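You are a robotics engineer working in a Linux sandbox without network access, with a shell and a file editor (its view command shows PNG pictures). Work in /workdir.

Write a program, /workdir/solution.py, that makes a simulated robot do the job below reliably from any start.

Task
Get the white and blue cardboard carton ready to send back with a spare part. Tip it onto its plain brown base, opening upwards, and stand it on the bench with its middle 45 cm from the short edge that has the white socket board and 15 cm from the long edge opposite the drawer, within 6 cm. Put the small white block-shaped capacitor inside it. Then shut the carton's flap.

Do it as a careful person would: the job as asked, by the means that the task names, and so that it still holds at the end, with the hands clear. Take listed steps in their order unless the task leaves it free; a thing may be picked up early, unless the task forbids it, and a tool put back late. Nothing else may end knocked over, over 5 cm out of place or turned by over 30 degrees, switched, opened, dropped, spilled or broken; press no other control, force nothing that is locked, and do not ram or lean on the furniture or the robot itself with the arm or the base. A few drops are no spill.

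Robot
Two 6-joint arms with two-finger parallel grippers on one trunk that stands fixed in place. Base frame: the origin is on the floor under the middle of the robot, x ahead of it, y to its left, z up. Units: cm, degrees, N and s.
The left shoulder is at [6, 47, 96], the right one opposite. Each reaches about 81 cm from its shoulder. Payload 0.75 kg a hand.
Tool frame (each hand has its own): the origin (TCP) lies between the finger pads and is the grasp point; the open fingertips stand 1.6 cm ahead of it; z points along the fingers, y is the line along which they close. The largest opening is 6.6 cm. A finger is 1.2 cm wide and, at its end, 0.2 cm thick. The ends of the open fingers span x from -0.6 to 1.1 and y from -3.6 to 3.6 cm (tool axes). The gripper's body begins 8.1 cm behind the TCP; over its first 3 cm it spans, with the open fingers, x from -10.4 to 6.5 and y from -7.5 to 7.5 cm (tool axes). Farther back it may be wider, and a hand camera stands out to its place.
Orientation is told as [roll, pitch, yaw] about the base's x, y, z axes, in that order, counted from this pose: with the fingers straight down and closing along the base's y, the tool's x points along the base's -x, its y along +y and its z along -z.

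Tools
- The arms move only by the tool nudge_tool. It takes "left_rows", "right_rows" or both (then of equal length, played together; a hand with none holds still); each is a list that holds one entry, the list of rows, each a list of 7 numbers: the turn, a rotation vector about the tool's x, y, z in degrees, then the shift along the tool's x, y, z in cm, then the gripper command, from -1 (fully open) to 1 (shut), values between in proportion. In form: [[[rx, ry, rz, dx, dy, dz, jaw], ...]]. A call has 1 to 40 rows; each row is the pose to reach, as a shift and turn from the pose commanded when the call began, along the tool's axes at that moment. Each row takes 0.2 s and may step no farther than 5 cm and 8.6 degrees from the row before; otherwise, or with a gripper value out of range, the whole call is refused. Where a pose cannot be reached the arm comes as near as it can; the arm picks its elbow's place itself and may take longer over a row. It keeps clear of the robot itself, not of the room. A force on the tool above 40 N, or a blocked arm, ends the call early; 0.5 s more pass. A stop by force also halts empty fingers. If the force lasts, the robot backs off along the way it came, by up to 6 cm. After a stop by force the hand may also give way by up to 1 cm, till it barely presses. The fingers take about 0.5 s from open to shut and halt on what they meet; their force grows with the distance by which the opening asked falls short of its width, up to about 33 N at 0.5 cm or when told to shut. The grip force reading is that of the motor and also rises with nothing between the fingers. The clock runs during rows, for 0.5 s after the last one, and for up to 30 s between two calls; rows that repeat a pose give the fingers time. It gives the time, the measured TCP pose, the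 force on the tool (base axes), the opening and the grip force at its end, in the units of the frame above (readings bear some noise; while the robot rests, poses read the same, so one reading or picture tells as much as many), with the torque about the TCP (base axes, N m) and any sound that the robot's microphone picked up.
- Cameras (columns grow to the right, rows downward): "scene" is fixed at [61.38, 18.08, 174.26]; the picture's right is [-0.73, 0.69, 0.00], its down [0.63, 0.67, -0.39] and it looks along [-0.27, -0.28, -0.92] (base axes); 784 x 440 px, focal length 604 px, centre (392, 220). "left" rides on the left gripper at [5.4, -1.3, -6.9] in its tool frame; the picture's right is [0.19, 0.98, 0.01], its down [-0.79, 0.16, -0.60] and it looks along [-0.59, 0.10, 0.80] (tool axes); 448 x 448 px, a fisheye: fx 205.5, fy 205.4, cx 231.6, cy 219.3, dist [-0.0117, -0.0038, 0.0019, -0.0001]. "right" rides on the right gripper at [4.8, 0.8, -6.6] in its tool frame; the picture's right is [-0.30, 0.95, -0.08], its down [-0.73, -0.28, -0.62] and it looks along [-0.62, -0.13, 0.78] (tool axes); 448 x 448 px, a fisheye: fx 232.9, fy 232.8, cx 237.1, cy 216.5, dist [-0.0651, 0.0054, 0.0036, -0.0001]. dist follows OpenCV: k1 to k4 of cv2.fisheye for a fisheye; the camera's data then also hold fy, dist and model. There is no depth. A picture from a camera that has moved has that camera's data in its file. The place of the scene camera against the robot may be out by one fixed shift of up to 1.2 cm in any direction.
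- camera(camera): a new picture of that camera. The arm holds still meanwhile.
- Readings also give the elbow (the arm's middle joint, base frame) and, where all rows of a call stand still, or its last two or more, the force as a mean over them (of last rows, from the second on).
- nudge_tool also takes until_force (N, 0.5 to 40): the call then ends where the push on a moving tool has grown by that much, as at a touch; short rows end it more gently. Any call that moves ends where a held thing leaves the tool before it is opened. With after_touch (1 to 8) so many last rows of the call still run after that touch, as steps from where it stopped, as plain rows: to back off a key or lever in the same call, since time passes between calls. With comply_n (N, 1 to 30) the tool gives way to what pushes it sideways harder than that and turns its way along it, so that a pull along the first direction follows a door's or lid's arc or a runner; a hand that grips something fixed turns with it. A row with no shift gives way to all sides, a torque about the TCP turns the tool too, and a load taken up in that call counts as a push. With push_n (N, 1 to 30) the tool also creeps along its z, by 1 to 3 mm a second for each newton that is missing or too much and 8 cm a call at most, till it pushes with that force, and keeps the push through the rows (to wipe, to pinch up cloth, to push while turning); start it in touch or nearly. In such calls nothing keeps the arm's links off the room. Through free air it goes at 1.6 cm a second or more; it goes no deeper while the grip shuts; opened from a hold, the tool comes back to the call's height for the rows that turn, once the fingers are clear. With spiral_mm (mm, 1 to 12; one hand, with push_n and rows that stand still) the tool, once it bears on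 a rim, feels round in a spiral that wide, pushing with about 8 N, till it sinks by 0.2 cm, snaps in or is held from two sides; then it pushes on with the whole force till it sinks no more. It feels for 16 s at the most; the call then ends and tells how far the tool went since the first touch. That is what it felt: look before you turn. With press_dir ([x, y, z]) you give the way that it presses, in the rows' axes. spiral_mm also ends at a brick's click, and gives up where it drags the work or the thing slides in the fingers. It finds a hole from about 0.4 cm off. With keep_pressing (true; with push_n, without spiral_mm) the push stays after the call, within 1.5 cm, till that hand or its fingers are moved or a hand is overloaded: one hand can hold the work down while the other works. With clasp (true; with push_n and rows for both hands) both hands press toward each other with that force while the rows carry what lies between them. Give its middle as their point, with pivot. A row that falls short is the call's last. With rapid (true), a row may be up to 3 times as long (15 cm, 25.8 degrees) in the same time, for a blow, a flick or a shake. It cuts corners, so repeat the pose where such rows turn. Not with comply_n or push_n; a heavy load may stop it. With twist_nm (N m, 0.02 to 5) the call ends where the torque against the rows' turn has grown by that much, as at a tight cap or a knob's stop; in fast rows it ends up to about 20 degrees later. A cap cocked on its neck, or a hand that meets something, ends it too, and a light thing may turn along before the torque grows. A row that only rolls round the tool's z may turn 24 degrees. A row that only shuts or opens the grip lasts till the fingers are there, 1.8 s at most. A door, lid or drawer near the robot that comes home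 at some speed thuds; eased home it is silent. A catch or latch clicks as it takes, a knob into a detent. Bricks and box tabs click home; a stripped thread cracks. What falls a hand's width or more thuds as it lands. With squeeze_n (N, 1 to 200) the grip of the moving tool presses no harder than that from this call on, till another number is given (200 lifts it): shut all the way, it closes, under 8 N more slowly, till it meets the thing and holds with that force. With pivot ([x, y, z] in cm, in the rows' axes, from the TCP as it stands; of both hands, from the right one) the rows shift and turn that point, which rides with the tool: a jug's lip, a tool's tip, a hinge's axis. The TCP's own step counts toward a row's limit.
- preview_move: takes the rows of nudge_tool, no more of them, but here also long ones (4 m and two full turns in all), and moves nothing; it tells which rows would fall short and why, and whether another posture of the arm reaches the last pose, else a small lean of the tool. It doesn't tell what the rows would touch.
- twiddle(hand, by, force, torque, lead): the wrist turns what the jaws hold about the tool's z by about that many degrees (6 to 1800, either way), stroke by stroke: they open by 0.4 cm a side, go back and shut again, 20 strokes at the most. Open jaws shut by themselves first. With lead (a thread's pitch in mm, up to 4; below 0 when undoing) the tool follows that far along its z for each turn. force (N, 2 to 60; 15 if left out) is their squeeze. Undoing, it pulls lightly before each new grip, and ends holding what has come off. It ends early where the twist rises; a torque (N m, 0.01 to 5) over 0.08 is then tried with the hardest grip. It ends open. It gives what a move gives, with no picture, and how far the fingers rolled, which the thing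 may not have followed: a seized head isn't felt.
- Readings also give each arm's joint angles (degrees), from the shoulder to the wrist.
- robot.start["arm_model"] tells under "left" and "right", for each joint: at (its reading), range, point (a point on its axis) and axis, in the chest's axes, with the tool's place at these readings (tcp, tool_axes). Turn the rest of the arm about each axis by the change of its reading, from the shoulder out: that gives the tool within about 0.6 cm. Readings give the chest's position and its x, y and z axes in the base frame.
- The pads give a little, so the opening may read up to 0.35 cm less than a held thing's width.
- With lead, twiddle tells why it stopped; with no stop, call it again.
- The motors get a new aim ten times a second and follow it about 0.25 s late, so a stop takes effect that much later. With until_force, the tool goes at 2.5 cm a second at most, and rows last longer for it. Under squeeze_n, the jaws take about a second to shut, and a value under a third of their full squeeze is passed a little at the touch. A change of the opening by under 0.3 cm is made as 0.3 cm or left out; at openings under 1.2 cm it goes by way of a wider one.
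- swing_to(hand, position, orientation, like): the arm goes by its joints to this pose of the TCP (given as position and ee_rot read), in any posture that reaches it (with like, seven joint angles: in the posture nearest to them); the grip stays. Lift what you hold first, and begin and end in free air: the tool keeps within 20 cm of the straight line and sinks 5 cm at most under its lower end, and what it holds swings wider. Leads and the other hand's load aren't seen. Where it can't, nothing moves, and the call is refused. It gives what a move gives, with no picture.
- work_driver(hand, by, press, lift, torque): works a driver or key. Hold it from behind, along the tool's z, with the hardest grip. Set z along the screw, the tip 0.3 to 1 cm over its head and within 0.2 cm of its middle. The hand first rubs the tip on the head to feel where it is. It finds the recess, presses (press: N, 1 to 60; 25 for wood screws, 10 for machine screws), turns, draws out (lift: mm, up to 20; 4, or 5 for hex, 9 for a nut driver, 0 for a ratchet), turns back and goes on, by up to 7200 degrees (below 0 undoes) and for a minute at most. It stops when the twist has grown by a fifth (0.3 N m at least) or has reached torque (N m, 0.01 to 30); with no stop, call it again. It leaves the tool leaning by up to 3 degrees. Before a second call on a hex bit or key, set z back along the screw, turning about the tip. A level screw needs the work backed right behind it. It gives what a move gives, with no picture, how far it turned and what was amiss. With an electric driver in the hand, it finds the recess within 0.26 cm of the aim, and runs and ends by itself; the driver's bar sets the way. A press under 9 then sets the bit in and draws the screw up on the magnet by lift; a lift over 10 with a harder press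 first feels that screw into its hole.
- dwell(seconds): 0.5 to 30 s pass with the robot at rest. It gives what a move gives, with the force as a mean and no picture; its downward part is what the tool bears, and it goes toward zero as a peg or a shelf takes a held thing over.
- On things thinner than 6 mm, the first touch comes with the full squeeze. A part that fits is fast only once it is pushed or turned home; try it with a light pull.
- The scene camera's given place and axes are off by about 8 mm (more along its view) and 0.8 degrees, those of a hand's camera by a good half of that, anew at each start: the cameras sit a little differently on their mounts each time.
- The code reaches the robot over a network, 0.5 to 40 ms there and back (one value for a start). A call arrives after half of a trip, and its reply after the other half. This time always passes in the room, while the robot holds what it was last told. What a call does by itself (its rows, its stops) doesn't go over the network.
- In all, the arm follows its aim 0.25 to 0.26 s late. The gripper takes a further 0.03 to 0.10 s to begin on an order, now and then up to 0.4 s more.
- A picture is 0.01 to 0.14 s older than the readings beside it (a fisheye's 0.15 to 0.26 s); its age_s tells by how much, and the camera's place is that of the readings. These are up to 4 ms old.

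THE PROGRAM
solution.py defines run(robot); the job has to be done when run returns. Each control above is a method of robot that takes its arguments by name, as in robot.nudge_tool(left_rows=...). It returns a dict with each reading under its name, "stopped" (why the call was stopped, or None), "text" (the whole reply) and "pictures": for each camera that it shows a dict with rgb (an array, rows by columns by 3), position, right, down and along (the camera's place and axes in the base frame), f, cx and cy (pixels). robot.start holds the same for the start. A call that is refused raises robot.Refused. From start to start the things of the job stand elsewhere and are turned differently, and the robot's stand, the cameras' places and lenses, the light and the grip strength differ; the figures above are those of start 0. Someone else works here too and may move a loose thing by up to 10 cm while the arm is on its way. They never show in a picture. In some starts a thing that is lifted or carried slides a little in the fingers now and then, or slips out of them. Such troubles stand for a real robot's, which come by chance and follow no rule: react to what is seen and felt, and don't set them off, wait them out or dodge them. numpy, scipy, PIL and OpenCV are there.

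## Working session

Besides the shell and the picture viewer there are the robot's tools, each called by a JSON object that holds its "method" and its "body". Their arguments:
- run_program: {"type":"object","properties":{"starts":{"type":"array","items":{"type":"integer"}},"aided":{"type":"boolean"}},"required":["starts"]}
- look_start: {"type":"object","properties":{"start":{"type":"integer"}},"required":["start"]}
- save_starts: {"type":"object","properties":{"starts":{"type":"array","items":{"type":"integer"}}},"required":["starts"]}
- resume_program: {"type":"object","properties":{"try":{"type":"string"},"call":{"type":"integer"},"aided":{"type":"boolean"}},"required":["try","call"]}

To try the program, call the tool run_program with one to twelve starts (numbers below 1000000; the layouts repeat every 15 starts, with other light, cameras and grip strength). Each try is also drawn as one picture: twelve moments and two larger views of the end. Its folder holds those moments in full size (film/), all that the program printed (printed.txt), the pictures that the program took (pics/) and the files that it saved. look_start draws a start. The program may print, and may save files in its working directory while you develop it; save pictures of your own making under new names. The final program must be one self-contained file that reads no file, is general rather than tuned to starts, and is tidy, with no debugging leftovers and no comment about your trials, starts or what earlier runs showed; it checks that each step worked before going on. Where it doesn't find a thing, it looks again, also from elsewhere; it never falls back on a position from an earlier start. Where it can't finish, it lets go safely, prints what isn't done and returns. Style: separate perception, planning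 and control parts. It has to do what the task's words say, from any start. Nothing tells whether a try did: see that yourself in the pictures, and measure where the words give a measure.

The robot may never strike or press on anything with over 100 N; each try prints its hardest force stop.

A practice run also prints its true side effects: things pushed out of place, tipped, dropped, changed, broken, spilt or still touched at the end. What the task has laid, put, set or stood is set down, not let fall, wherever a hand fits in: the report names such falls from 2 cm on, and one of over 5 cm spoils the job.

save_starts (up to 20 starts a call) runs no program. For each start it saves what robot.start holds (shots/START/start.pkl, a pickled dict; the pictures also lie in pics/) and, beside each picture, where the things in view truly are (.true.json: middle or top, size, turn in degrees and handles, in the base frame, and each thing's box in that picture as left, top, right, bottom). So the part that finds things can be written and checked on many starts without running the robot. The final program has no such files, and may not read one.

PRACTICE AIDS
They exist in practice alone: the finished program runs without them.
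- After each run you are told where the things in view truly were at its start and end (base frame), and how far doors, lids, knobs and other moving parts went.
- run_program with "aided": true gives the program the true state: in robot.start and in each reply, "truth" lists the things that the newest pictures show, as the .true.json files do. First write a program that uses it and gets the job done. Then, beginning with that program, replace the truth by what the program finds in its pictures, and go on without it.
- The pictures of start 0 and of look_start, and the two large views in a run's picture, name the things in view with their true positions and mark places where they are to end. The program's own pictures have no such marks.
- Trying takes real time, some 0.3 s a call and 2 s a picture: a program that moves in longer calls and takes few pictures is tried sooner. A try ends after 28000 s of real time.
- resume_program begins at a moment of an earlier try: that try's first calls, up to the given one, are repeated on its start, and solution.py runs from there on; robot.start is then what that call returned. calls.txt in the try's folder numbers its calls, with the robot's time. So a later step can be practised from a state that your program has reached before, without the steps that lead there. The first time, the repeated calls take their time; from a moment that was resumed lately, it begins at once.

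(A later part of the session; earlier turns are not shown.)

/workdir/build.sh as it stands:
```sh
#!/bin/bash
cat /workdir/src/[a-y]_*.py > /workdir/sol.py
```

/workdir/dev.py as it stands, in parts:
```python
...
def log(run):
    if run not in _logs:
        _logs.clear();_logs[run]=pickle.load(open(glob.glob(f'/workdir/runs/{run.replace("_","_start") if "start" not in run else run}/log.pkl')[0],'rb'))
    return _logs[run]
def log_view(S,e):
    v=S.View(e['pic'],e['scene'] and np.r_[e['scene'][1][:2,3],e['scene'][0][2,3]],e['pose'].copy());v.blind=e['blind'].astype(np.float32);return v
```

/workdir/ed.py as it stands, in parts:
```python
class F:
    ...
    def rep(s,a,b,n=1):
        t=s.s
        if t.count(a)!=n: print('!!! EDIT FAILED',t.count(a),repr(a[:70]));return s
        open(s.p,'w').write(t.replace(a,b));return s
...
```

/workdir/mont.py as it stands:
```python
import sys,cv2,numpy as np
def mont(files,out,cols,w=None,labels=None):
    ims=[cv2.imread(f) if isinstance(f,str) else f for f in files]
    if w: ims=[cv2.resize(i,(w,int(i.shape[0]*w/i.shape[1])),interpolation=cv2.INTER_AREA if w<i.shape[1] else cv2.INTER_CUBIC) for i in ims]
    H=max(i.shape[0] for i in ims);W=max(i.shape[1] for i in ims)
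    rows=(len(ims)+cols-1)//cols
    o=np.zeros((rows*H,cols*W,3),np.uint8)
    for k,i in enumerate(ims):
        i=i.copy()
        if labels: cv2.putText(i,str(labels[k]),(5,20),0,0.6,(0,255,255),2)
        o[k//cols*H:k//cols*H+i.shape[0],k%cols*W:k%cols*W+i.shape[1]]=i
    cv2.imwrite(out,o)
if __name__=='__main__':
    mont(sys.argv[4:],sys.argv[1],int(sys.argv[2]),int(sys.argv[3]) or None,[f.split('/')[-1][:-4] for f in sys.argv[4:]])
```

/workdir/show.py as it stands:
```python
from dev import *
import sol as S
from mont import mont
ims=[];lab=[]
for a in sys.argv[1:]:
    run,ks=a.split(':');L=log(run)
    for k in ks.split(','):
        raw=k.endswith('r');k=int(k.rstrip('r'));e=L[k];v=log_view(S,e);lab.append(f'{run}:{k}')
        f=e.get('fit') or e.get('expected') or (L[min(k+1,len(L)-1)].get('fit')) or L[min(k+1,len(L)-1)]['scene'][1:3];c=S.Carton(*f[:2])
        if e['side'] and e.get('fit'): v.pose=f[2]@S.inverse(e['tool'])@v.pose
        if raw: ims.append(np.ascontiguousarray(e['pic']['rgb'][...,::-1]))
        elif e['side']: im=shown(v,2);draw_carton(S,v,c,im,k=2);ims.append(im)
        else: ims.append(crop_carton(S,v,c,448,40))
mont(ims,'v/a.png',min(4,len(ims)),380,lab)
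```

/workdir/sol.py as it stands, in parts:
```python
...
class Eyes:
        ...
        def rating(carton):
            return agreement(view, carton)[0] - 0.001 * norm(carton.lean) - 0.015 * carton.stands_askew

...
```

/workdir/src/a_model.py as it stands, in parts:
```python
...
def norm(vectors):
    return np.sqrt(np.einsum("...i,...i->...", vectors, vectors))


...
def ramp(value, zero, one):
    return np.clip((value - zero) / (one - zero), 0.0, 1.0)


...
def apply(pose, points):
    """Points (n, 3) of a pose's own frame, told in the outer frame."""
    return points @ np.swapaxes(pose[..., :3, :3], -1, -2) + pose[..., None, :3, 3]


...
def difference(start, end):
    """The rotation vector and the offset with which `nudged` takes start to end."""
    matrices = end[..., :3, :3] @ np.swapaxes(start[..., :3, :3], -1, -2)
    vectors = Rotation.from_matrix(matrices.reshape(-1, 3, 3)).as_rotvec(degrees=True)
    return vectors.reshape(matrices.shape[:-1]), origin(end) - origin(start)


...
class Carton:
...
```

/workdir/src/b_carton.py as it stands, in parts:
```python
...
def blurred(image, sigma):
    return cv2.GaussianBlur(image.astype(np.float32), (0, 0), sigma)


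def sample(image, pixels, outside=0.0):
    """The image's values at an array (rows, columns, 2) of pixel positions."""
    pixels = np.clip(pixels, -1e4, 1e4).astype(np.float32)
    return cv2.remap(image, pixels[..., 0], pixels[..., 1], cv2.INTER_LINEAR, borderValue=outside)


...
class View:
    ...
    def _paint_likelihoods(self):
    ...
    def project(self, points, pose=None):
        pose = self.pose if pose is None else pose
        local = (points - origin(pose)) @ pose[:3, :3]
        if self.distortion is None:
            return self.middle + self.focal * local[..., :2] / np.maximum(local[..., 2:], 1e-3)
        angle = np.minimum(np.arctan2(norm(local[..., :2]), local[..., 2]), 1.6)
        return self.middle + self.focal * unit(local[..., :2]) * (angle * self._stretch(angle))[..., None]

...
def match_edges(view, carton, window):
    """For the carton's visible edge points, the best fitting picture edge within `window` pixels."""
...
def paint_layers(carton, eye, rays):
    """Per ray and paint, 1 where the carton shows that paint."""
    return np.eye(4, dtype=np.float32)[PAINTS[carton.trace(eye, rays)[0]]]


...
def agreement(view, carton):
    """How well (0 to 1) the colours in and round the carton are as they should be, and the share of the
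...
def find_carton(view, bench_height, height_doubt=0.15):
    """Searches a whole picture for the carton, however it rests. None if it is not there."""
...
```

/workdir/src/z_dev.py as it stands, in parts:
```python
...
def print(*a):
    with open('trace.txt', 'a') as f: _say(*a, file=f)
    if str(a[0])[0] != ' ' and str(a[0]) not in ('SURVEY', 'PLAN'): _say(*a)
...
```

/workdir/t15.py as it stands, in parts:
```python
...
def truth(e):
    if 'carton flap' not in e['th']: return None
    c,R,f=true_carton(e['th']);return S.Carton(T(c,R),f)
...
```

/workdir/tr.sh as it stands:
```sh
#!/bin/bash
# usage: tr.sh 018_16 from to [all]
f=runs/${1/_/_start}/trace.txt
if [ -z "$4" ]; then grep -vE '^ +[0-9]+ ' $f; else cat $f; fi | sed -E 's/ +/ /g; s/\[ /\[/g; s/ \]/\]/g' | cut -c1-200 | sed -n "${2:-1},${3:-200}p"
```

```bash
cd /workdir; cat src/a_model.py
```

```text
"""Stand the carton on its place on the bench, put the capacitor in and shut the flap.

Lengths are in cm and angles in degrees. Poses are 4x4 matrices; most helpers take stacks of them.
All places are told as the scene camera sees them, and each arm learns from its own camera how its
readings differ from that.
"""
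from collections import namedtuple
from contextlib import suppress
from dataclasses import dataclass, replace
from itertools import product

import cv2
import numpy as np
from scipy import ndimage
from scipy.spatial.transform import Rotation


# ======================================================================================
# Geometry
# ======================================================================================

X, Y, Z = np.eye(3)


def norm(vectors):
    return np.sqrt(np.einsum("...i,...i->...", vectors, vectors))


def unit(vectors):
    return vectors / (norm(vectors)[..., None] + 1e-12)


def ramp(value, zero, one):
    return np.clip((value - zero) / (one - zero), 0.0, 1.0)


def shift(offset):
    offset = np.asarray(offset, float)
    pose = np.tile(np.eye(4), offset.shape[:-1] + (1, 1))
    pose[..., :3, 3] = offset
    return pose


def turn(axis, angle=1.0):
    """The turn about an axis through the origin; without an angle, `axis` is a rotation vector."""
    vector = np.asarray(angle, float)[..., None] * axis
    pose = shift(np.zeros(vector.shape))
    matrices = Rotation.from_rotvec(vector.reshape(-1, 3), degrees=True).as_matrix()
    pose[..., :3, :3] = matrices.reshape(vector.shape[:-1] + (3, 3))
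    return pose


def inverse(pose):
    return np.linalg.inv(pose)


def origin(pose):
    return pose[..., :3, 3]


def apply(pose, points):
    """Points (n, 3) of a pose's own frame, told in the outer frame."""
    return points @ np.swapaxes(pose[..., :3, :3], -1, -2) + pose[..., None, :3, 3]


def nudged(pose, rotation_vector, offset):
    """The pose turned about its own origin and shifted, both in the outer frame's axes."""
    return shift(origin(pose) + offset) @ turn(rotation_vector) @ shift(-origin(pose)) @ pose


def difference(start, end):
    """The rotation vector and the offset with which `nudged` takes start to end."""
    matrices = end[..., :3, :3] @ np.swapaxes(start[..., :3, :3], -1, -2)
    vectors = Rotation.from_matrix(matrices.reshape(-1, 3, 3)).as_rotvec(degrees=True)
    return vectors.reshape(matrices.shape[:-1]), origin(end) - origin(start)


def blend(start, end, fraction):
    rotation_vector, offset = difference(start, end)
    return nudged(start, rotation_vector * fraction, offset * fraction)


def backed(pose, distance):
    """The tool pose drawn back along its fingers."""
    return pose @ shift(np.multiply.outer(distance, -Z))


def raised(pose, height):
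    return shift(np.multiply.outer(height, Z)) @ pose


def angle_between(first, second):
    return np.degrees(np.arccos(np.clip(np.sum(first * second, -1), -1.0, 1.0)))


def combinations(*choices):
    """One array per argument, together running through all combinations."""
    return np.array(list(product(*choices)), float).T


def box_distance(points, low, high):
    """Distance of points from an axis-aligned box, negative inside."""
    beyond = np.maximum(low - points, points - high)
    return norm(np.maximum(beyond, 0.0)) + np.minimum(beyond.max(-1), 0.0)


def meets_balls(rays, centres, radii):
    """Whether rays from the origin meet any of the balls."""
    return (rays @ centres.T > np.sqrt(norm(centres) ** 2 - radii ** 2)).any(-1)


def box_corners(half):
    return np.array(list(product((-1, 1), repeat=3))) * half


# ======================================================================================
# What the things and the robot are like
# ======================================================================================

GOAL = np.array([45.0, 15.0, 0.0])      # from the socket board's edge, from the front edge
USUAL_BENCH_HEIGHT = 76.0               # only seeds the search in the first picture

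CARTON_HALF = np.array([5.0, 8.0, 3.45])
HINGE = np.array([-5.0, 0.0, 3.5])
FLAP_LENGTH = 10.0
CAPACITOR_HALF = np.array([1.82, 1.18, 0.9])

OTHER, TEAL, WHITE, BROWN = range(4)

# A flat piece of card. In the carton's frame x runs from the hinge to the front wall and z from
# the base to the opening; pieces on the flap are told from the hinge, as they lie when it is shut.
Panel = namedtuple("Panel", "on_flap low high paint_below paint_above")
PANELS = [Panel(on_flap, np.array(low), np.array(high), below, above) for on_flap, low, high, below, above in (
    (False, (-4.9, -7.9, -3.35), (4.9, 7.9, -3.35), BROWN, BROWN),    # base
    (False, (4.9, -7.9, -3.35), (4.9, 7.9, 3.45), TEAL, WHITE),       # front wall
    (False, (-4.9, -7.9, -3.35), (-4.9, 7.9, 3.45), TEAL, TEAL),      # hinge wall
    (False, (-4.9, -7.9, -3.35), (4.9, -7.9, 3.45), TEAL, TEAL),      # end wall
    (False, (-4.9, 7.9, -3.35), (4.9, 7.9, 3.45), TEAL, TEAL),        # end wall
    (True, (0.0, -8.0, 0.0), (10.0, 4.4, 0.0), TEAL, WHITE),          # flap, printed part
    (True, (0.0, 4.4, 0.0), (10.0, 8.0, 0.0), TEAL, TEAL),            # flap, coloured band
    (True, (9.6, -7.2, -1.5), (9.6, 7.2, 0.0), TEAL, TEAL),           # tuck lip
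    (True, (10.0, -1.1, 0.0), (10.9, 1.1, 0.0), TEAL, TEAL),          # pull tab
    (True, (1.9, -0.7, 0.01), (8.3, 1.7, 0.01), TEAL, BROWN),         # red emblem, roughly
)]
PAINTS = np.array([paint for panel in PANELS for paint in panel[3:]] + [OTHER])


@dataclass(frozen=True)
class Carton:
    pose: np.ndarray
    flap: float

    @property
    def centre(self):
        return origin(self.pose)

    @property
    def flap_pose(self):
        return self.pose @ shift(HINGE) @ turn(-Y, self.flap)

    @property
    def tilt(self):
        return angle_between(self.pose[..., :3, 2], Z)

    @property
    def lean(self):
        """By how many degrees, about two axes, the carton is off lying flat on one of its faces."""
        upward = self.pose[2, :3]
        return np.degrees(np.delete(upward, np.argmax(np.abs(upward))))

    @property
    def stands_askew(self):
        return 3.0 < self.tilt < 45.0

    @property
    def corners(self):
        tips = np.array([[FLAP_LENGTH, -CARTON_HALF[1], 0.0], [FLAP_LENGTH, CARTON_HALF[1], 0.0]])
        return np.concatenate([apply(self.pose, box_corners(CARTON_HALF)), apply(self.flap_pose, tips)], -2)

    def distance(self, points, body=True, flap=True):
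        """Distance of points from the nearest card of the chosen parts."""
        nearest = np.inf
        for on_flap, wanted in ((False, body), (True, flap)):
            if wanted:
                local = apply(inverse(self.flap_pose if on_flap else self.pose), points)
                for panel in PANELS:
                    if panel.on_flap == on_flap:
                        nearest = np.minimum(nearest, norm(local - np.clip(local, panel.low, panel.high)))
        return nearest

    def trace(self, eye, rays):
        """The face (an index into PAINTS, -1 for none) that each ray meets first, and how far off."""
        face = np.full(rays.shape[:-1], -1)
        depth = np.full(rays.shape[:-1], np.inf)
        seen_from = [((eye - origin(pose)) @ pose[:3, :3], rays @ pose[:3, :3])
                     for pose in (self.pose, self.flap_pose)]
        for index, panel in enumerate(PANELS):
            start, way = seen_from[panel.on_flap]
            normal = int(np.argmin(panel.high - panel.low))
            reach = (panel.low[normal] - start[normal]) / (way[..., normal] + 1e-12)
            hit = (reach > 0) & (reach < depth)
            for axis in {0, 1, 2} - {normal}:
                at = start[axis] + reach * way[..., axis]
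                hit &= (at >= panel.low[axis]) & (at <= panel.high[axis])
            face[hit] = 2 * index + (start[normal] > panel.low[normal])
            depth[hit] = reach[hit]
        return face, depth


def capacitor_corners(pose):
    return apply(pose, box_corners(CAPACITOR_HALF))


POINTING_DOWN = turn(Y, 180.0)
FULL_OPENING = 6.6
FINGERTIP = np.array([0.35, 0.0, 1.6])
# Balls that fill one finger: z, the x of each ball, the distance from the pad's plane, radius.
FINGER_BALLS = ((1.35, (0.0, 0.7), 0.15, 0.3), (0.6, (-0.2, 0.85), 0.42, 0.42), (-0.3, (-0.5, 1.0), 0.68, 0.55),
                (-1.4, (-0.75, 1.15), 1.0, 0.75), (-2.7, (-1.05, 1.25), 1.4, 1.0), (-4.1, (-1.35, 1.7), 1.68, 1.2),
                (-5.5, (-1.55, 1.95), 1.75, 1.2), (-7.0, (-1.1, 1.1), 1.75, 1.2))
# Balls (x, y, z, radius) that fill the fingers' rail, the motor, the side bracket and the wrist.
BODY_BALLS = [(x, y, -8.9, 1.4) for x in (-1.0, 1.0) for y in np.linspace(-6.4, 6.4, 7)] + [
    (-1.2, 0.0, -12.5, 3.5), (-0.8, 0.0, -16.0, 3.6), (-6.0, 0.0, -12.7, 1.8), (-9.5, 0.0, -12.0, 3.1),
    (0.0, 0.0, -20.0, 4.2)]
BRACKET_FOOT = np.array([1.0, 0.0, -9.5])
TRUNK_PLATE = (np.array([-19.0, -61.0, 79.0]), np.array([19.0, 61.0, 83.5]))


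class ArmModel:
    """Kinematics and shape of one arm. Postures are six joint angles, signed as for the right arm."""

    LOW = np.array([-170.0, -100.0, 11.3, -175.0, 0.0, -175.0])
    HIGH = np.array([170.0, 70.0, 172.0, 175.0, 126.0, 175.0])
    UPPER_ARM = np.array([6.0, 0.0, 30.0])
    FOREARM = 30.0
    HAND = 19.97
    REACH = 57.7        # of the wrist; with a straighter elbow the joints' friction alone trips the force stop
    PARKED = np.array([0.0, -42.0, 100.0, 0.0, 112.0, 0.0])

    def __init__(self, side, shoulder, camera_mount):
        self.side = side
        self.shoulder = shoulder
        self.camera_mount = camera_mount
        self.misreading = (np.zeros(3), np.zeros(3))    # the nudge from the tool's read pose to its seen pose

    def as_seen(self, read_pose):
        return nudged(read_pose, *self.misreading)

    def as_read(self, seen_pose):
        return nudged(seen_pose, -self.misreading[0], -self.misreading[1])

    def posture(self, readings):
        angles = np.delete(np.array(readings[self.side + "_joint angles"], float), 2)
        return angles * ((-1, 1, 1, -1, 1, -1) if self.side == "left" else 1)

    def links(self, posture):
        """Poses of the elbow and of the tool."""
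        joint = np.moveaxis(posture, -1, 0)
        elbow = shift(self.shoulder) @ turn(Z, joint[0]) @ turn(Y, joint[1]) @ shift(self.UPPER_ARM)
        wrist = elbow @ turn(Y, joint[2]) @ shift(self.FOREARM * Z) @ turn(Z, joint[3]) @ turn(Y, joint[4])
        return elbow, wrist @ turn(Z, joint[5]) @ shift(self.HAND * Z)

    def tool_pose(self, posture):
        return self.links(posture)[1]

    def solve(self, tool):
        """The posture for a tool pose, and the reach that is left over (below 0: out of reach)."""
        wrist = origin(backed(tool, self.HAND)) - self.shoulder
        span, upper, fore = norm(wrist), norm(self.UPPER_ARM), self.FOREARM
        bend = np.arccos(np.clip((span ** 2 - upper ** 2 - fore ** 2) / (2 * upper * fore), -1, 1))
        lean = (np.arctan2(norm(wrist[..., :2]), wrist[..., 2])
                - np.arctan2(fore * np.sin(bend), upper + fore * np.cos(bend)))
        heading = np.arctan2(wrist[..., 1], wrist[..., 0])
        crank = np.arctan2(self.UPPER_ARM[0], self.UPPER_ARM[2])
        rest = turn(Y, -np.degrees(lean + bend)) @ turn(Z, -np.degrees(heading)) @ tool
        angles = (heading, lean - crank, bend + crank, np.arctan2(rest[..., 1, 2], rest[..., 0, 2]),
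                  np.arccos(np.clip(rest[..., 2, 2], -1, 1)), np.arctan2(rest[..., 2, 1], -rest[..., 2, 0]))
        return np.degrees(np.stack(angles, -1)), self.REACH - span

    def within_reach(self, tool):
        """The tool pose, leant about the fingertips as far as it takes to bring the wrist within reach."""
        for _ in range(12):
            lack = -self.solve(tool)[1]
            if lack < 0.05:
                break
            tip = apply(tool, FINGERTIP[None])[0]
            axis = unit(np.cross(tool[:3, 2], tip - self.shoulder))
            tool = shift(tip) @ turn(axis, min(2.7 * lack, 8.0)) @ shift(-tip) @ tool
        return tool

    def hand_balls(self, opening):
        """Centres (tool frame) and radii of balls that fill the hand, from the fingertips back."""
        balls = [(x, sign * (opening / 2 + out), z, radius)
                 for z, xs, out, radius in FINGER_BALLS for x in xs for sign in (-1, 1)]
        camera = origin(backed(self.camera_mount, 1.2))
        bracket = [(*(camera + part * (BRACKET_FOOT - camera)), 1.3) for part in (0.66, 0.33)]
        balls = np.array(balls + BODY_BALLS + bracket + [(*camera, 1.5)])
        return balls[:, :3], balls[:, 3]

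    def arm_balls(self, posture):
        """Centres and radii of balls that fill the upper arm and the forearm."""
        elbow, tool = self.links(posture)
        elbow, wrist = origin(elbow), origin(backed(tool, self.HAND))
        centres = [start + (end - start) * fraction for start, end in ((self.shoulder, elbow), (elbow, wrist))
                   for fraction in np.linspace(0.2, 1.0, 6)]
        return np.stack(centres, -2), np.full(len(centres), 4.2)
```

```bash
cd /workdir; cat > t23.py <<'E'
from t15 import *
def sup(v,c):
    m=S.match_edges(v,c,2.0);return m.weight.sum(),len(m.index)
def one(run):
    L=log(run);o=[]
    for k,e in enumerate(L):
        t=truth(e)
        if t is None or t.flap>20 or 'survey' not in e.get('who',[]) or e['side']: continue
        v=log_view(S,e);b=S.Carton(*e['scene'][1:3]);h=e['scene'][0][2,3]
        f=S.find_carton(v,h)
        def d(c): return 'NONE' if c is None else 'e %.0f ag %.2f ed %.1f/%d'%(S.norm(S.difference(t.pose,c.pose)[0]),S.agreement(v,c)[0],*sup(v,c))
        band=S.apply(b.flap_pose,np.array([[x,y,0] for x in np.arange(.7,9.5,.3) for y in (4.9,7.5)]));col=S.sample(v.colour,v.project(band)[None])[0];r,g,bb=np.median(col,0)
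        raw=np.median(S.sample(e['pic']['rgb'].astype(np.float32),v.project(band)[None])[0],0)
        wh=S.apply(b.flap_pose,np.array([[x,y,0] for x in np.arange(.7,9.5,.3) for y in (3,-7)]));raw2=np.median(S.sample(e['pic']['rgb'].astype(np.float32),v.project(wh)[None])[0],0)
        o.append(f'{run}:{k} before {d(b)} | find {d(f)} band {r:.2f} {g:.2f} {bb:.2f} {raw} {raw2}');break
    return '\n'.join(o)
if __name__=='__main__':
    for r in Pool(2).imap(one,sys.argv[1].split(',')):
        if r:print(r)
E
python t23.py 016_0,016_14,016_9,018_0,018_91,019_16,019_67,021_19,021_25,021_65,021_70,025_10,025_19,025_3,025_38,025_4,025_40,026_10,026_24,026_28,026_3,026_36,026_37,026_41,026_5,026_50,026_62,026_7,026_78
```

```text
016_14:42 before e 0 ag 0.98 ed 17.6/267 | find e 0 ag 0.99 ed 18.0/265 band 0.63 1.02 1.15 [145.2 234.3 251.1] [254.4 254.2 253.7]
016_9:63 before e 1 ag 0.98 ed 24.0/247 | find e 0 ag 0.99 ed 23.7/247 band 0.72 1.12 1.19 [150.9 225.2 224.2] [253.2 241.4 229.4]
018_0:40 before e 1 ag 0.99 ed 49.3/271 | find e 1 ag 0.99 ed 49.9/244 band 0.41 1.02 1.13 [ 72.5 182.9 190.6] [238.5 230.5 211.7]
018_91:37 before e 0 ag 0.93 ed 14.6/283 | find e 0 ag 0.93 ed 14.4/298 band 0.70 0.97 1.06 [169.6 252.7 252.2] [255.  254.5 254.6]
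019_16:45 before e 0 ag 0.95 ed 16.0/222 | find e 0 ag 0.97 ed 20.5/211 band 0.65 0.99 1.10 [107.7 162.5 196.6] [232.8 215.5 222.1]
019_67:46 before e 0 ag 0.99 ed 35.5/264 | find e 0 ag 0.99 ed 35.1/265 band 0.64 1.09 1.15 [102.5 196.9 220.2] [236.6 239.  254.2]
021_25:37 before e 1 ag 0.99 ed 33.3/229 | find e 1 ag 0.99 ed 33.1/269 band 0.60 1.12 1.18 [110.5 201.2 188.2] [247.1 229.5 203.7]
021_65:41 before e 1 ag 0.99 ed 19.5/241 | find e 1 ag 0.98 ed 22.9/205 band 0.44 1.00 1.06 [ 87.4 205.3 223.5] [239.3 234.9 241.6]
021_70:38 before e 1 ag 0.99 ed 25.3/273 | find e 1 ag 0.99 ed 28.7/246 band 0.75 1.07 1.15 [132.3 184.5 202.5] [243.6 225.4 225.1]
025_10:51 before e 1 ag 0.98 ed 23.3/281 | find e 1 ag 0.99 ed 25.2/217 band 0.38 0.95 1.04 [ 65.9 179.  197.2] [249.5 246.3 241.3]
025_19:44 before e 1 ag 0.97 ed 27.0/195 | find e 1 ag 0.98 ed 27.0/191 band 0.56 1.05 1.18 [117.5 222.5 233.5] [246.6 245.1 238.9]
025_3:67 before e 1 ag 0.99 ed 27.5/139 | find e 1 ag 0.99 ed 26.1/188 band 0.57 1.12 1.22 [ 93.5 201.4 208.3] [244.  250.6 240.2]
025_38:37 before e 0 ag 0.99 ed 22.7/250 | find e 0 ag 0.99 ed 23.0/249 band 0.53 1.00 1.04 [101.7 208.4 204.8] [247.7 250.8 238.2]
025_4:37 before e 0 ag 0.99 ed 25.8/183 | find e 0 ag 0.98 ed 25.4/184 band 0.44 0.98 1.05 [ 86.9 190.2 209.9] [240.6 170.3 170.2]
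025_40:37 before e 1 ag 0.99 ed 34.2/201 | find e 1 ag 0.99 ed 34.9/167 band 0.50 1.01 1.13 [ 96.2 201.9 218.4] [242.3 247.7 241.1]
026_10:42 before e 0 ag 0.98 ed 23.6/285 | find e 0 ag 0.99 ed 25.6/218 band 0.38 0.95 1.03 [ 65.2 177.7 194.5] [249.2 246.5 240.6]
026_24:37 before e 0 ag 1.00 ed 15.7/147 | find e 0 ag 0.99 ed 18.2/146 band 0.40 0.95 1.04 [ 73.7 183.5 209.8] [220.7 217.3 223.7]
026_28:37 before e 1 ag 0.85 ed 17.8/279 | find e 167 ag 0.87 ed 6.1/298 band 1.00 1.24 1.29 [176.6 235.7 243. ] [245.3 251.8 253.2]
026_3:37 before e 1 ag 0.99 ed 26.6/140 | find e 1 ag 0.99 ed 26.6/128 band 0.49 1.13 1.24 [ 80.6 203.1 211. ] [245.  250.6 239.5]
026_36:39 before e 0 ag 0.99 ed 23.2/233 | find e 0 ag 0.99 ed 23.4/231 band 0.63 1.02 1.14 [116.6 188.  190. ] [247.5 231.9 205.4]
026_37:38 before e 1 ag 0.98 ed 20.5/278 | find e 2 ag 0.99 ed 21.2/297 band 0.63 1.15 1.19 [113.3 203.4 188.1] [251.9 242.5 220.5]
026_41:37 before e 0 ag 0.99 ed 24.8/222 | find e 0 ag 0.99 ed 25.1/223 band 0.40 0.95 1.15 [ 71.  173.4 199.1] [229.7 218.1 201.2]
026_5:42 before e 0 ag 0.97 ed 18.8/141 | find NONE band 0.00 0.00 0.00 [0. 0. 0.] [220.1 217.7 227.9]
026_50:37 before e 0 ag 0.99 ed 14.5/288 | find e 0 ag 0.99 ed 20.9/288 band 0.66 1.09 1.15 [121.2 212.4 210.9] [253.3 252.6 243.9]
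026_62:37 before e 0 ag 0.99 ed 17.9/285 | find e 1 ag 0.99 ed 17.5/284 band 0.47 1.01 1.07 [ 90.7 201.7 198.3] [231.3 230.6 216.3]
026_7:37 before e 1 ag 0.90 ed 16.8/298 | find e 171 ag 0.64 ed 1.2/297 band 0.87 1.03 1.08 [211.5 254.6 254.6] [254.9 254.6 254.1]
026_78:37 before e 0 ag 0.98 ed 29.2/251 | find e 0 ag 0.98 ed 29.3/251 band 0.54 1.09 1.13 [ 97.3 208.8 220.2] [235.  237.5 238. ]
```

```bash
cd /workdir; cat ed.py; cat > e1.py <<'E'
from ed import F
F('b').rep('''        self.paint = self._paint_likelihoods()
''','''        self.paint = self._paint_likelihoods(blurred(rgb[..., 0], 0.6) < 245)
''').rep('''    def _paint_likelihoods(self):''','''    def _paint_likelihoods(self, red_is_true):''').rep('''        teal = ramp((np.minimum(green, blue) - red) / (brightest + 0.03), 0.12, 0.36)
''','''        washed_out = ramp(darkest, 0.65, 0.85) * red_is_true        # glare pales the colours
        teal = ramp((np.minimum(green, blue) - red) / (brightest + 0.03) * (1 + 0.8 * washed_out), 0.12, 0.36)
''')
E
python e1.py; ./build.sh; python t23.py 018_91,019_16,026_28,026_7,026_50,016_9; cat t6.py
```

```text
class F:
    def __init__(s,n):
        import glob
        s.p=glob.glob(f'/workdir/src/{n}_*.py')[0]
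    s=property(lambda s:open(s.p).read())
    def rep(s,a,b,n=1):
        t=s.s
        if t.count(a)!=n: print('!!! EDIT FAILED',t.count(a),repr(a[:70]));return s
        open(s.p,'w').write(t.replace(a,b));return s
    def between(s,a,b,new):
        t=s.s
        try: i=t.index(a);j=t.index(b,i+1) if b else len(t)
        except ValueError: print('!!! EDIT FAILED',repr(a[:70]));return s
        open(s.p,'w').write(t[:i]+new+t[j:]);return s
018_91:37 before e 0 ag 0.95 ed 14.9/283 | find e 0 ag 0.95 ed 14.8/289 band 0.70 0.97 1.06 [169.6 252.7 252.2] [255.  254.5 254.6]
019_16:45 before e 0 ag 0.96 ed 16.2/222 | find e 0 ag 0.97 ed 20.8/211 band 0.65 0.99 1.10 [107.7 162.5 196.6] [232.8 215.5 222.1]
026_28:37 before e 1 ag 0.92 ed 22.5/279 | find e 1 ag 0.92 ed 22.8/299 band 1.00 1.24 1.29 [176.6 235.7 243. ] [245.3 251.8 253.2]
026_7:37 before e 1 ag 0.94 ed 18.0/298 | find e 0 ag 0.93 ed 21.9/273 band 0.87 1.03 1.08 [211.5 254.6 254.6] [254.9 254.6 254.1]
026_50:37 before e 0 ag 0.99 ed 14.7/288 | find e 0 ag 1.00 ed 20.9/288 band 0.66 1.09 1.15 [121.2 212.4 210.9] [253.3 252.6 243.9]
016_9:63 before e 1 ag 0.99 ed 24.5/247 | find e 0 ag 1.00 ed 24.5/247 band 0.72 1.12 1.19 [150.9 225.2 224.2] [253.2 241.4 229.4]
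import os;os.environ['OMP_NUM_THREADS']=os.environ['OPENBLAS_NUM_THREADS']='1'
from dev import *
import sol as S,time
from mont import mont
from multiprocessing import Pool
np.set_printoptions(precision=1,suppress=True,linewidth=200)
def one(s):
    st,th=load(s);c,R,f=true_carton(th);t=time.time()
    v=scene_view(S,st);k=S.find_carton(v,76,.7)
    if k is None: return s,None,None,None
    r,d=S.difference(T(c,R),k.pose)
    return s,np.r_[r,d,k.flap-f,S.agreement(v,k)[0]*100,time.time()-t],crop_carton(S,v,k),(k.pose,k.flap)
if __name__=='__main__':
    res=Pool(2).map(one,range(100))
    pickle.dump({r[0]:r[3] for r in res},open('v/cartons.pkl','wb'))
    A=np.array([r[1] for r in res if r[1] is not None]);print('none',[r[0] for r in res if r[1] is None])
    print('med',np.median(A,0),'mad',1.48*np.median(np.abs(A-np.median(A,0)),0),np.sort(A[:,7])[:8])
    res=[r for r in res if r[1] is not None]
    res.sort(key=lambda r:-max(np.abs(r[1][:3]).max(),abs(r[1][6])/3))
    for r in res[:8]:print(r[0],r[1])
    mont([r[2] for r in res[:8]],'v/a.png',4,None,[r[0] for r in res[:8]])
```

```bash
cd /workdir; cat > e1.py <<'E'
from ed import F
F('g').rep('''        if found and rating(found) > rating(carton) + 0.01:
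''','''        if found and rating(found) > rating(carton) + 0.01 and edge_support(view, found) > 0.7 * edge_support(view, carton):
''')
F('b').rep('''def fit_carton(''','''def edge_support(view, carton):
    return match_edges(view, carton, 2.0).weight.sum()


def fit_carton(''').rep('''        score = ((evidence * paint_layers(carton, view.eye, rays)).sum()
                 + 4 * match_edges(view, carton, 2.0).weight.sum())
''','''        score = (evidence * paint_layers(carton, view.eye, rays)).sum() + 4 * edge_support(view, carton)
''')
E
python e1.py; ./build.sh; R=025_10,025_19,025_3,025_38,025_4,025_40,026_10,026_24,026_28,026_3,026_36,026_37,026_41,026_5,026_50,026_62,026_7,026_78; time python t6.py; time python t15.py $R | grep -v '^$'
```

```text
none []
med [ 0.1 -0.1  0.   0.1  0.2  0.5  0.3 99.8  2.6] mad [0.5 0.4 0.6 1.2 0.9 0.6 1.3 0.3 0.1] [96.2 96.4 97.5 98.  98.  98.3 98.4 98.5]
59 [ -2.2  -0.4   0.2   2.8  -1.4   0.1 -19.1  99.9   2.6]
36 [ 0.2 -0.2  0.   0.1  1.8 -0.3 15.8 99.4  2.6]
99 [ -1.   -2.4  -0.2   2.2  -2.6   0.1 -12.  100.    2.5]
63 [ 0.4  0.5 -0.5 -0.8 -0.1  0.6 -9.6 99.7  2.6]
50 [-0.5 -3.1  0.3 -0.5 -0.1  0.   3.  99.6  2.6]
72 [  0.8  -0.1   0.7   1.   -0.2   0.6  -7.1 100.    2.6]
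24 [ -0.4  -2.3   0.2   0.6  -0.3  -0.    0.3 100.    2.6]
74 [  0.1   0.    0.2   1.1  -1.7  -0.1  -6.3 100.    2.6]
025_10 n 16 lowest [98.5 97.3]
025_19 n 18 lowest [98.4 96.7]
025_3 n 28 lowest [92.9 93.1]
 7 False [59 79 98 89 57 79] [ 2.3 -5.2  1. ] 5.1 flap 91/90 ['check_carton', 'w']
 17 True [100  99 100  92] [ 0.1 -0.   1.1] 4.5 flap 91/90 ['check_carton', 'w']
 26 True [98 97 95 93] [ 0.2 -0.6  1.4] 7.6 flap 77/90 ['check_carton', 'w']
 28 True [98 81 98 74] [ 0.1 -0.4  1.2] 6.0 flap 80/90 ['check_carton', 'w']
 30 True [98 73 99 65] [ 0.1 -0.2  1. ] 5.6 flap 87/90 ['check_carton', 'w']
025_38 n 15 lowest [96.3 97.7]
025_4 n 15 lowest [98.  97.9]
025_40 n 15 lowest [97.9 97.7]
026_10 n 17 lowest [98.4 95.4]
 12 False [26 79 88 69 26 79] [ 0.5  7.8 -0. ] 11.2 flap 122/120 ['check_carton', 'w']
026_24 n 14 lowest [71.5 92.5]
 13 False [ 74  37 100  37  75  35] [-0.6  1.1 -0. ] 2.0 flap 92/90 ['check_hold', 'w']
 17 True [ 71  43 100  68] [-0.6  1.  -0.3] 1.6 flap 90/90 ['check_carton', 'w']
 19 True [ 77  35 100  72] [-0.6  1.  -0.3] 1.3 flap 90/90 ['check_carton', 'w']
 25 True [76 25 92 68] [-0.7  1.1 -0.3] 1.1 flap 118/116 ['check_carton', 'w']
 27 True [81 27 93 62] [-0.7  1.1 -0.3] 0.7 flap 118/116 ['check_carton', 'w']
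 29 True [80 24 98 72] [-0.4  0.9 -0.3] 1.4 flap 118/116 ['check_carton', 'w']
026_28 n 15 lowest [92. 95.]
026_3 n 15 lowest [94.6 96.3]
 15 True [ 98  40 100  49] [-0.1 -0.1  0.9] 1.5 flap 99/99 ['check_hold', 'w']
026_36 n 16 lowest [99. 86.]
 2 True [100  60 100  91] [0. 0. 0.] 0.6 flap 89/74 ['check_carton', 'w']
 13 True [100  76 100  25] [-0.   0.1  0.1] 2.0 flap 72/84 ['check_hold', 'w']
 15 True [ 99  70 100  20] [-0.3 -0.1 -1.3] 1.5 flap 84/84 ['check_hold', 'w']
 17 True [ 99  67 100  23] [-0.4 -0.5 -1.3] 5.4 flap 77/84 ['check_hold', 'w']
026_37 n 15 lowest [98.  92.5]
026_41 n 15 lowest [98.2 85.8]
 13 True [100  57 100  23] [ 0.6  0.1 -0.9] 2.1 flap 88/90 ['check_hold', 'w']
 15 True [ 99  53 100  24] [ 0.4  0.1 -0.8] 2.3 flap 89/90 ['check_hold', 'w']
026_5 n 16 lowest [93.7 96.4]
 13 True [ 99  35 100  31] [ 0.4  0.3 -0.8] 2.1 flap 72/73 ['check_hold', 'w']
 15 True [100  38 100  31] [ 0.5  0.3 -0.7] 2.1 flap 73/73 ['check_hold', 'w']
026_50 n 15 lowest [97.4 94.7]
026_62 n 15 lowest [97.8 97.5]
026_7 n 15 lowest [93.4 97.8]
026_78 n 15 lowest [94.9 95.6]
 13 True [97 69 98 32] [-0.1  0.3  2.2] 2.9 flap 84/87 ['check_hold', 'w']
 15 True [96 72 98 32] [-0.2  0.1  2.2] 2.8 flap 84/87 ['check_hold', 'w']
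real	2m15.987s
user	4m18.381s
sys	0m0.763s

real	0m53.038s
user	1m39.810s
sys	0m1.751s
```

```bash
cd /workdir; ./tr.sh 026_24 1 40 a | cut -c1-190; echo; ./tr.sh 026_5 1 200 | grep -vE 'refit' | cut -c1-170
```

```text
 1 go.swing l 17 t 4.1 [19. 47.2 118.7] F [7. 2. 11.] w 6.59 g 0.2 
 2 go.swing r 17 t 8.2 [19.2 -47.4 118.6] F [7. 3. 8.] w 6.59 g 0.1 
PLAN take a look right 0.1 z [0.6 0.1 -0.8]
 4 go.swing r 18 t 15.6 [35.3 -38.4 116.8] F [-8. -5. -9.] w 6.59 g 0.0 
 5 go.swing r 15 t 19.2 [41.1 -16.7 111.5] F [-9. -11. -6.] w 6.59 g 0.0 
 6 go.swing r 8 t 21.3 [46.6 -4. 101.8] F [-11. -16. -4.] w 6.59 g 0.1 
 refit 2 [100. 100. 100. 96.] [56.8 -3.4 81.9] tilt 88.0 flap 82.0 | true low 76.9 tilt 89.7 flap 81.0 err [-0.2 -2.2 0.2][0.6 -0.3 0.] mis [-1.1 -2.1 0.2] [0.3 -0.1 -0.8]
 bench 2 (array([25.8, 6. , 76.6]), np.float64(0.4))
 cap 2 1.74 True [41.9 -6. 77.5] [0. 0. 1.] err [-0.7 -0.1 -0.3] yaw 1 tilt 0
 9 go.swing r 19 t 28.3 [38.8 -33.2 112.3] F [10. 7. 3.] w 6.59 g 0.0 
 10 go.swing r 17 t 32.2 [22.6 -46.7 118.3] F [7. 3. 8.] w 6.59 g 0.2 
 11 go.swing r 4 t 33.6 [19.2 -47.4 118.8] F [6. -1. 8.] w 6.59 g 0.0 
 cap 3 1.72 True [41.6 -6.1 77.5] [0. 0. 1.] err [-1. -0.2 -0.4] yaw 1 tilt 0
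SURVEY 3 [56.8 -3.4 81.9] tilt 87.9 flap 81.4 | true low 76.9 tilt 89.7 flap 81.0 err [-0.2 -2.3 0.2][0.6 -0.3 0.] bench 76.6 miss 16.1 cup [12.6 17.8] filled False
PLAN carry the carton right 3.0 z [-0.1 -0.7 -0.7]
 13 approach_carton.grip r 3 t 38.7 [19.1 -47.3 118.7] F [5. -3. 9.] w 3.99 g 0.0 
 14 go.swing r 23 t 44.1 [37.2 -31.2 111.] F [-11. -2. -4.] w 3.99 g 0.1 
 15 go.swing r 22 t 49.0 [57.9 -19.1 88.9] F [-17. -4. 6.] w 3.99 g 0.1 
 refit 5 [100. 98. 98. 87.] [56.8 -3.4 81.9] tilt 87.9 flap 81.3 | true low 76.9 tilt 89.7 flap 81.0 err [-0.2 -2.3 0.3][0.6 -0.3 0.] mis [-1.1 -1.6 0.7] [-0.5 0.5 -0.8]
 18 approach_carton.glide r 10 t 52.0 [59.4 -10.7 88.3] F [-18. -7. 6.] w 3.99 g 0.0 
 refit 7 [100. 82. 99. 51.] [56.8 -3.4 81.9] tilt 88.1 flap 80.9 | true low 76.9 tilt 89.7 flap 81.0 err [-0.1 -2.3 0.2][0.6 -0.3 0.] mis [-1. -1.9 0.7] [-0.4 0.6 -0.9]
 21 stand_carton.glide r 9 t 54.8 [57.3 -5.2 87.9] F [-13. -7. 7.] w 3.99 g 0.1 
 refit 9 [100. 68. 97. 46.] [56.9 -3.4 81.9] tilt 87.9 flap 81.6 | true low 76.9 tilt 89.7 flap 81.0 err [-0.2 -2.4 0.2][0.7 -0.3 0.] mis [-1.3 -2. 0.8] [-0.4 0.5 -1.]
 24 pinch_card.grip r 3 t 56.6 [57.3 -5.2 87.9] F [-13. -7. 5.] w 0.61 g 0.0 
 25 pinch_card.grip r 3 t 58.3 [57.3 -5.2 87.9] F [-13. -7. 5.] w 0.29 g 1.2 
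 26 pinch_card.grip r 3 t 59.6 [57.2 -5. 88.1] F [-16. -6. 7.] w 0.06 g 22.1 
 27 stand_carton.glide r 7 t 61.6 [57.8 -5.8 91.4] F [18. 10. -10.] w 0.02 g 22.0 
 refit 11 [99. 74. 99. 37.] [58.5 -4.6 85.6] tilt 75.8 flap 91.6 | true low 79.9 tilt 77.2 flap 89.7 err [-1.5 -0.4 0.1][1. -0. 0.] mis [-2. 0.2 0.7] [0. 0.8 -1.]
 30 stand_carton.glide r 26 t 67.8 [62.1 -15.3 85.7] F [19. 6. -8.] w 0.02 g 21.4 
 refit 13 [74. 37. 100. 37. 75. 36.] NONE mis [-2. 0.2 0.7] [0. 0.8 -1.]
Setback: the carton is not in the hand.
 33 touch.glide r 5 t 69.8 [62.1 -15.3 83.7] F [-1. -2. 3.] w 0.02 g 21.7 
 34 touch.glide r 3 t 71.0 [62. -15.3 83.3] F [-4. -2. 5.] w 0.02 g 22.5 
 35 touch.glide r 3 t 72.1 [62.1 -15.3 83.1] F [-2. -3. 5.] w 0.02 g 21.6 
 36 touch.glide r 3 t 73.2 [62.1 -15.3 82.7] F [-1. -2. 5.] w 0.02 g 22.0 
 37 touch.glide r 3 t 74.3 [62.1 -15.3 82.6] F [-4. -2. 6.] w 0.02 g 22.3 
 38 touch.glide r 3 t 75.4 [62. -15.2 82.4] F [-9. -4. 7.] w 0.04 g 21.7 
 39 touch.glide r 3 t 76.6 [62.1 -15.2 82.3] F [-5. -2. 8.] w 0.02 g 22.2 
 40 touch.glide r 3 t 77.7 [62.1 -15.2 82.2] F [-4. -3. 9.] w 0.02 g 22.1 
 41 set_carton_down.grip r 3 t 79.4 [62.1 -15.2 82.1] F [-8. -2. 1.] w 4.03 g 0.0 

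PLAN take a look left 0.1 z [0.4 -0.5 -0.8]
 bench 2 (array([26.6, 2. , 76.4]), np.float64(0.31))
 cap 2 0.79 False [81.4 1.7 77.3] [0. 0. -1.] err [34. 18.2 -0.1] yaw 67 tilt 0
 cap 3 1.45 True [48.1 -16.9 77.3] [0. 0. 1.] err [0.7 -0.4 -0.2] yaw -5 tilt 0
SURVEY 3 [54.6 -6.4 82.4] tilt 84.7 flap 87.4 | true low 75.2 tilt 86.0 flap 88.0 err [-0.3 -1.6 0.5][1.6 -1.1 1.3] bench 76.4 miss 19.4 cup [11. 19.] filled False
PLAN carry the carton right 2.5 z [-0.1 -0.7 -0.7]
 cap 16 1.55 True [48.1 -16.9 77.3] [0. 0. 1.] err [0.5 -0.6 -0.1] yaw -5 tilt 0
SURVEY 16 [65.6 -22.2 79.8] tilt 0.1 flap 71.8 | true low 75.1 tilt 0.1 flap 72.6 err [-0.2 -0.1 0.3][1.8 -1. 1.2] bench 76.4 miss 4.0 cup [11. 19.] filled False
PLAN open the flap wider right 0.5 z [-0.7 -0.3 -0.7]
 cap 21 1.55 True [48.1 -16.9 77.3] [0. 0. 1.] err [0.6 -0.6 -0.1] yaw -5 tilt 0
SURVEY 21 [65.5 -22.1 79.9] tilt 0.5 flap 115.1 | true low 75.1 tilt 0.1 flap 114.6 err [-0.3 -0.6 -0.1][1.7 -0.9 1.3] bench 76.4 miss 4.0 cup [11. 19.] filled False
 drop 0.8
PLAN take the capacitor right 0.0 z [0. 0. -1.]
 cap 22 1.49 True [48.1 -17.1 77.3] [0. 0. 1.] err [0.6 -0.8 -0.1] yaw 7 tilt 0
 gauge 22 1.93 True [48.2 -17.4 76.4] [0. 0. 1.] err [0.7 -1.1 -1.] yaw 1 tilt 0
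PLAN take the capacitor right 0.1 z [0. 0. -1.]
 cap 23 0.66 False [48.2 -17.9 77.3] [0. 0. 1.] err [0.6 -1.6 -0.1] yaw -173 tilt 0
 gauge 23 0.73 False [48.5 -18.1 76.7] [0. 0. 1.] err [0.9 -1.8 -0.7] yaw -176 tilt 0
PLAN take a look right 0.1 z [0.1 -0. -1.]
 cap 24 1.78 True [46.9 -16.6 77.3] [0. 0. 1.] err [-0.6 -0.3 -0.1] yaw 7 tilt 0
 gauge 24 1.96 True [46.9 -16.6 77.3] [0. 0. 1.] err [-0.6 -0.3 -0.1] yaw 4 tilt 0
PLAN take the capacitor right 0.0 z [0. 0. -1.]
 drop 0.8
PLAN reach into the carton right 0.8 z [-0.3 -0.4 -0.9]
 pale 0.0
 cap 31 0.81 False [83.7 -14.6 77.3] [0. 0. 1.] err [17.3 6.6 -0.2] yaw 130 tilt 0
SURVEY 31 [66. -21.9 79.9] tilt 0.5 flap 115.4 | true low 75.1 tilt 0.1 flap 115.2 err [-0.2 -0.5 0.][1.7 -0.9 1.3] bench 76.4 miss 3.5 cup [11. 19.] filled False
 drop 0.6
Setback: no safe way was found to take the capacitor.
 cap 32 0.63 False [56.8 -0.9 78.2] [-1. 0. 0.] err [-9.5 20.3 0.7] yaw 10 tilt 0
SURVEY 32 [66. -21.8 79.9] tilt 0.3 flap 115.7 | true low 75.1 tilt 0.1 flap 115.2 err [-0. -0.4 0.3][1.7 -0.8 1.3] bench 76.4 miss 3.5 cup [11. 19.] filled False
PLAN take a look right 0.1 z [0.4 0.1 -0.9]
 cap 34 0.60 False [57.4 -1.4 78.2] [-1. 0. 0.] err [-8.9 19.8 0.7] yaw 22 tilt 0
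 pale 11.5
SURVEY 35 [66.1 -21.9 79.9] tilt 0.5 flap 115.8 | true low 75.1 tilt 0.1 flap 115.2 err [-0.3 -0.6 0.][1.8 -0.9 1.3] bench 76.4 miss 3.5 cup [11. 19.] filled True
PLAN shut the flap right 0.9 z [0.2 -0.8 -0.5]
PLAN take a look right 0.0 z [0.6 -0.1 -0.8]
SURVEY 42 [66.1 -21.7 79.8] tilt 0.0 flap -1.0 | true low 75.1 tilt 0.1 flap -0.0 err [-0.1 -0.1 0.2][1.8 -0.7 1.2] bench 76.4 miss 3.3 cup [11. 19.] filled True
The carton stands packed and shut at its place.
real 344
```

```bash
cd /workdir; python show.py 026_24:12,12r,16,24 026_5:23r,24r,30,34
```

```text
(no output)
```

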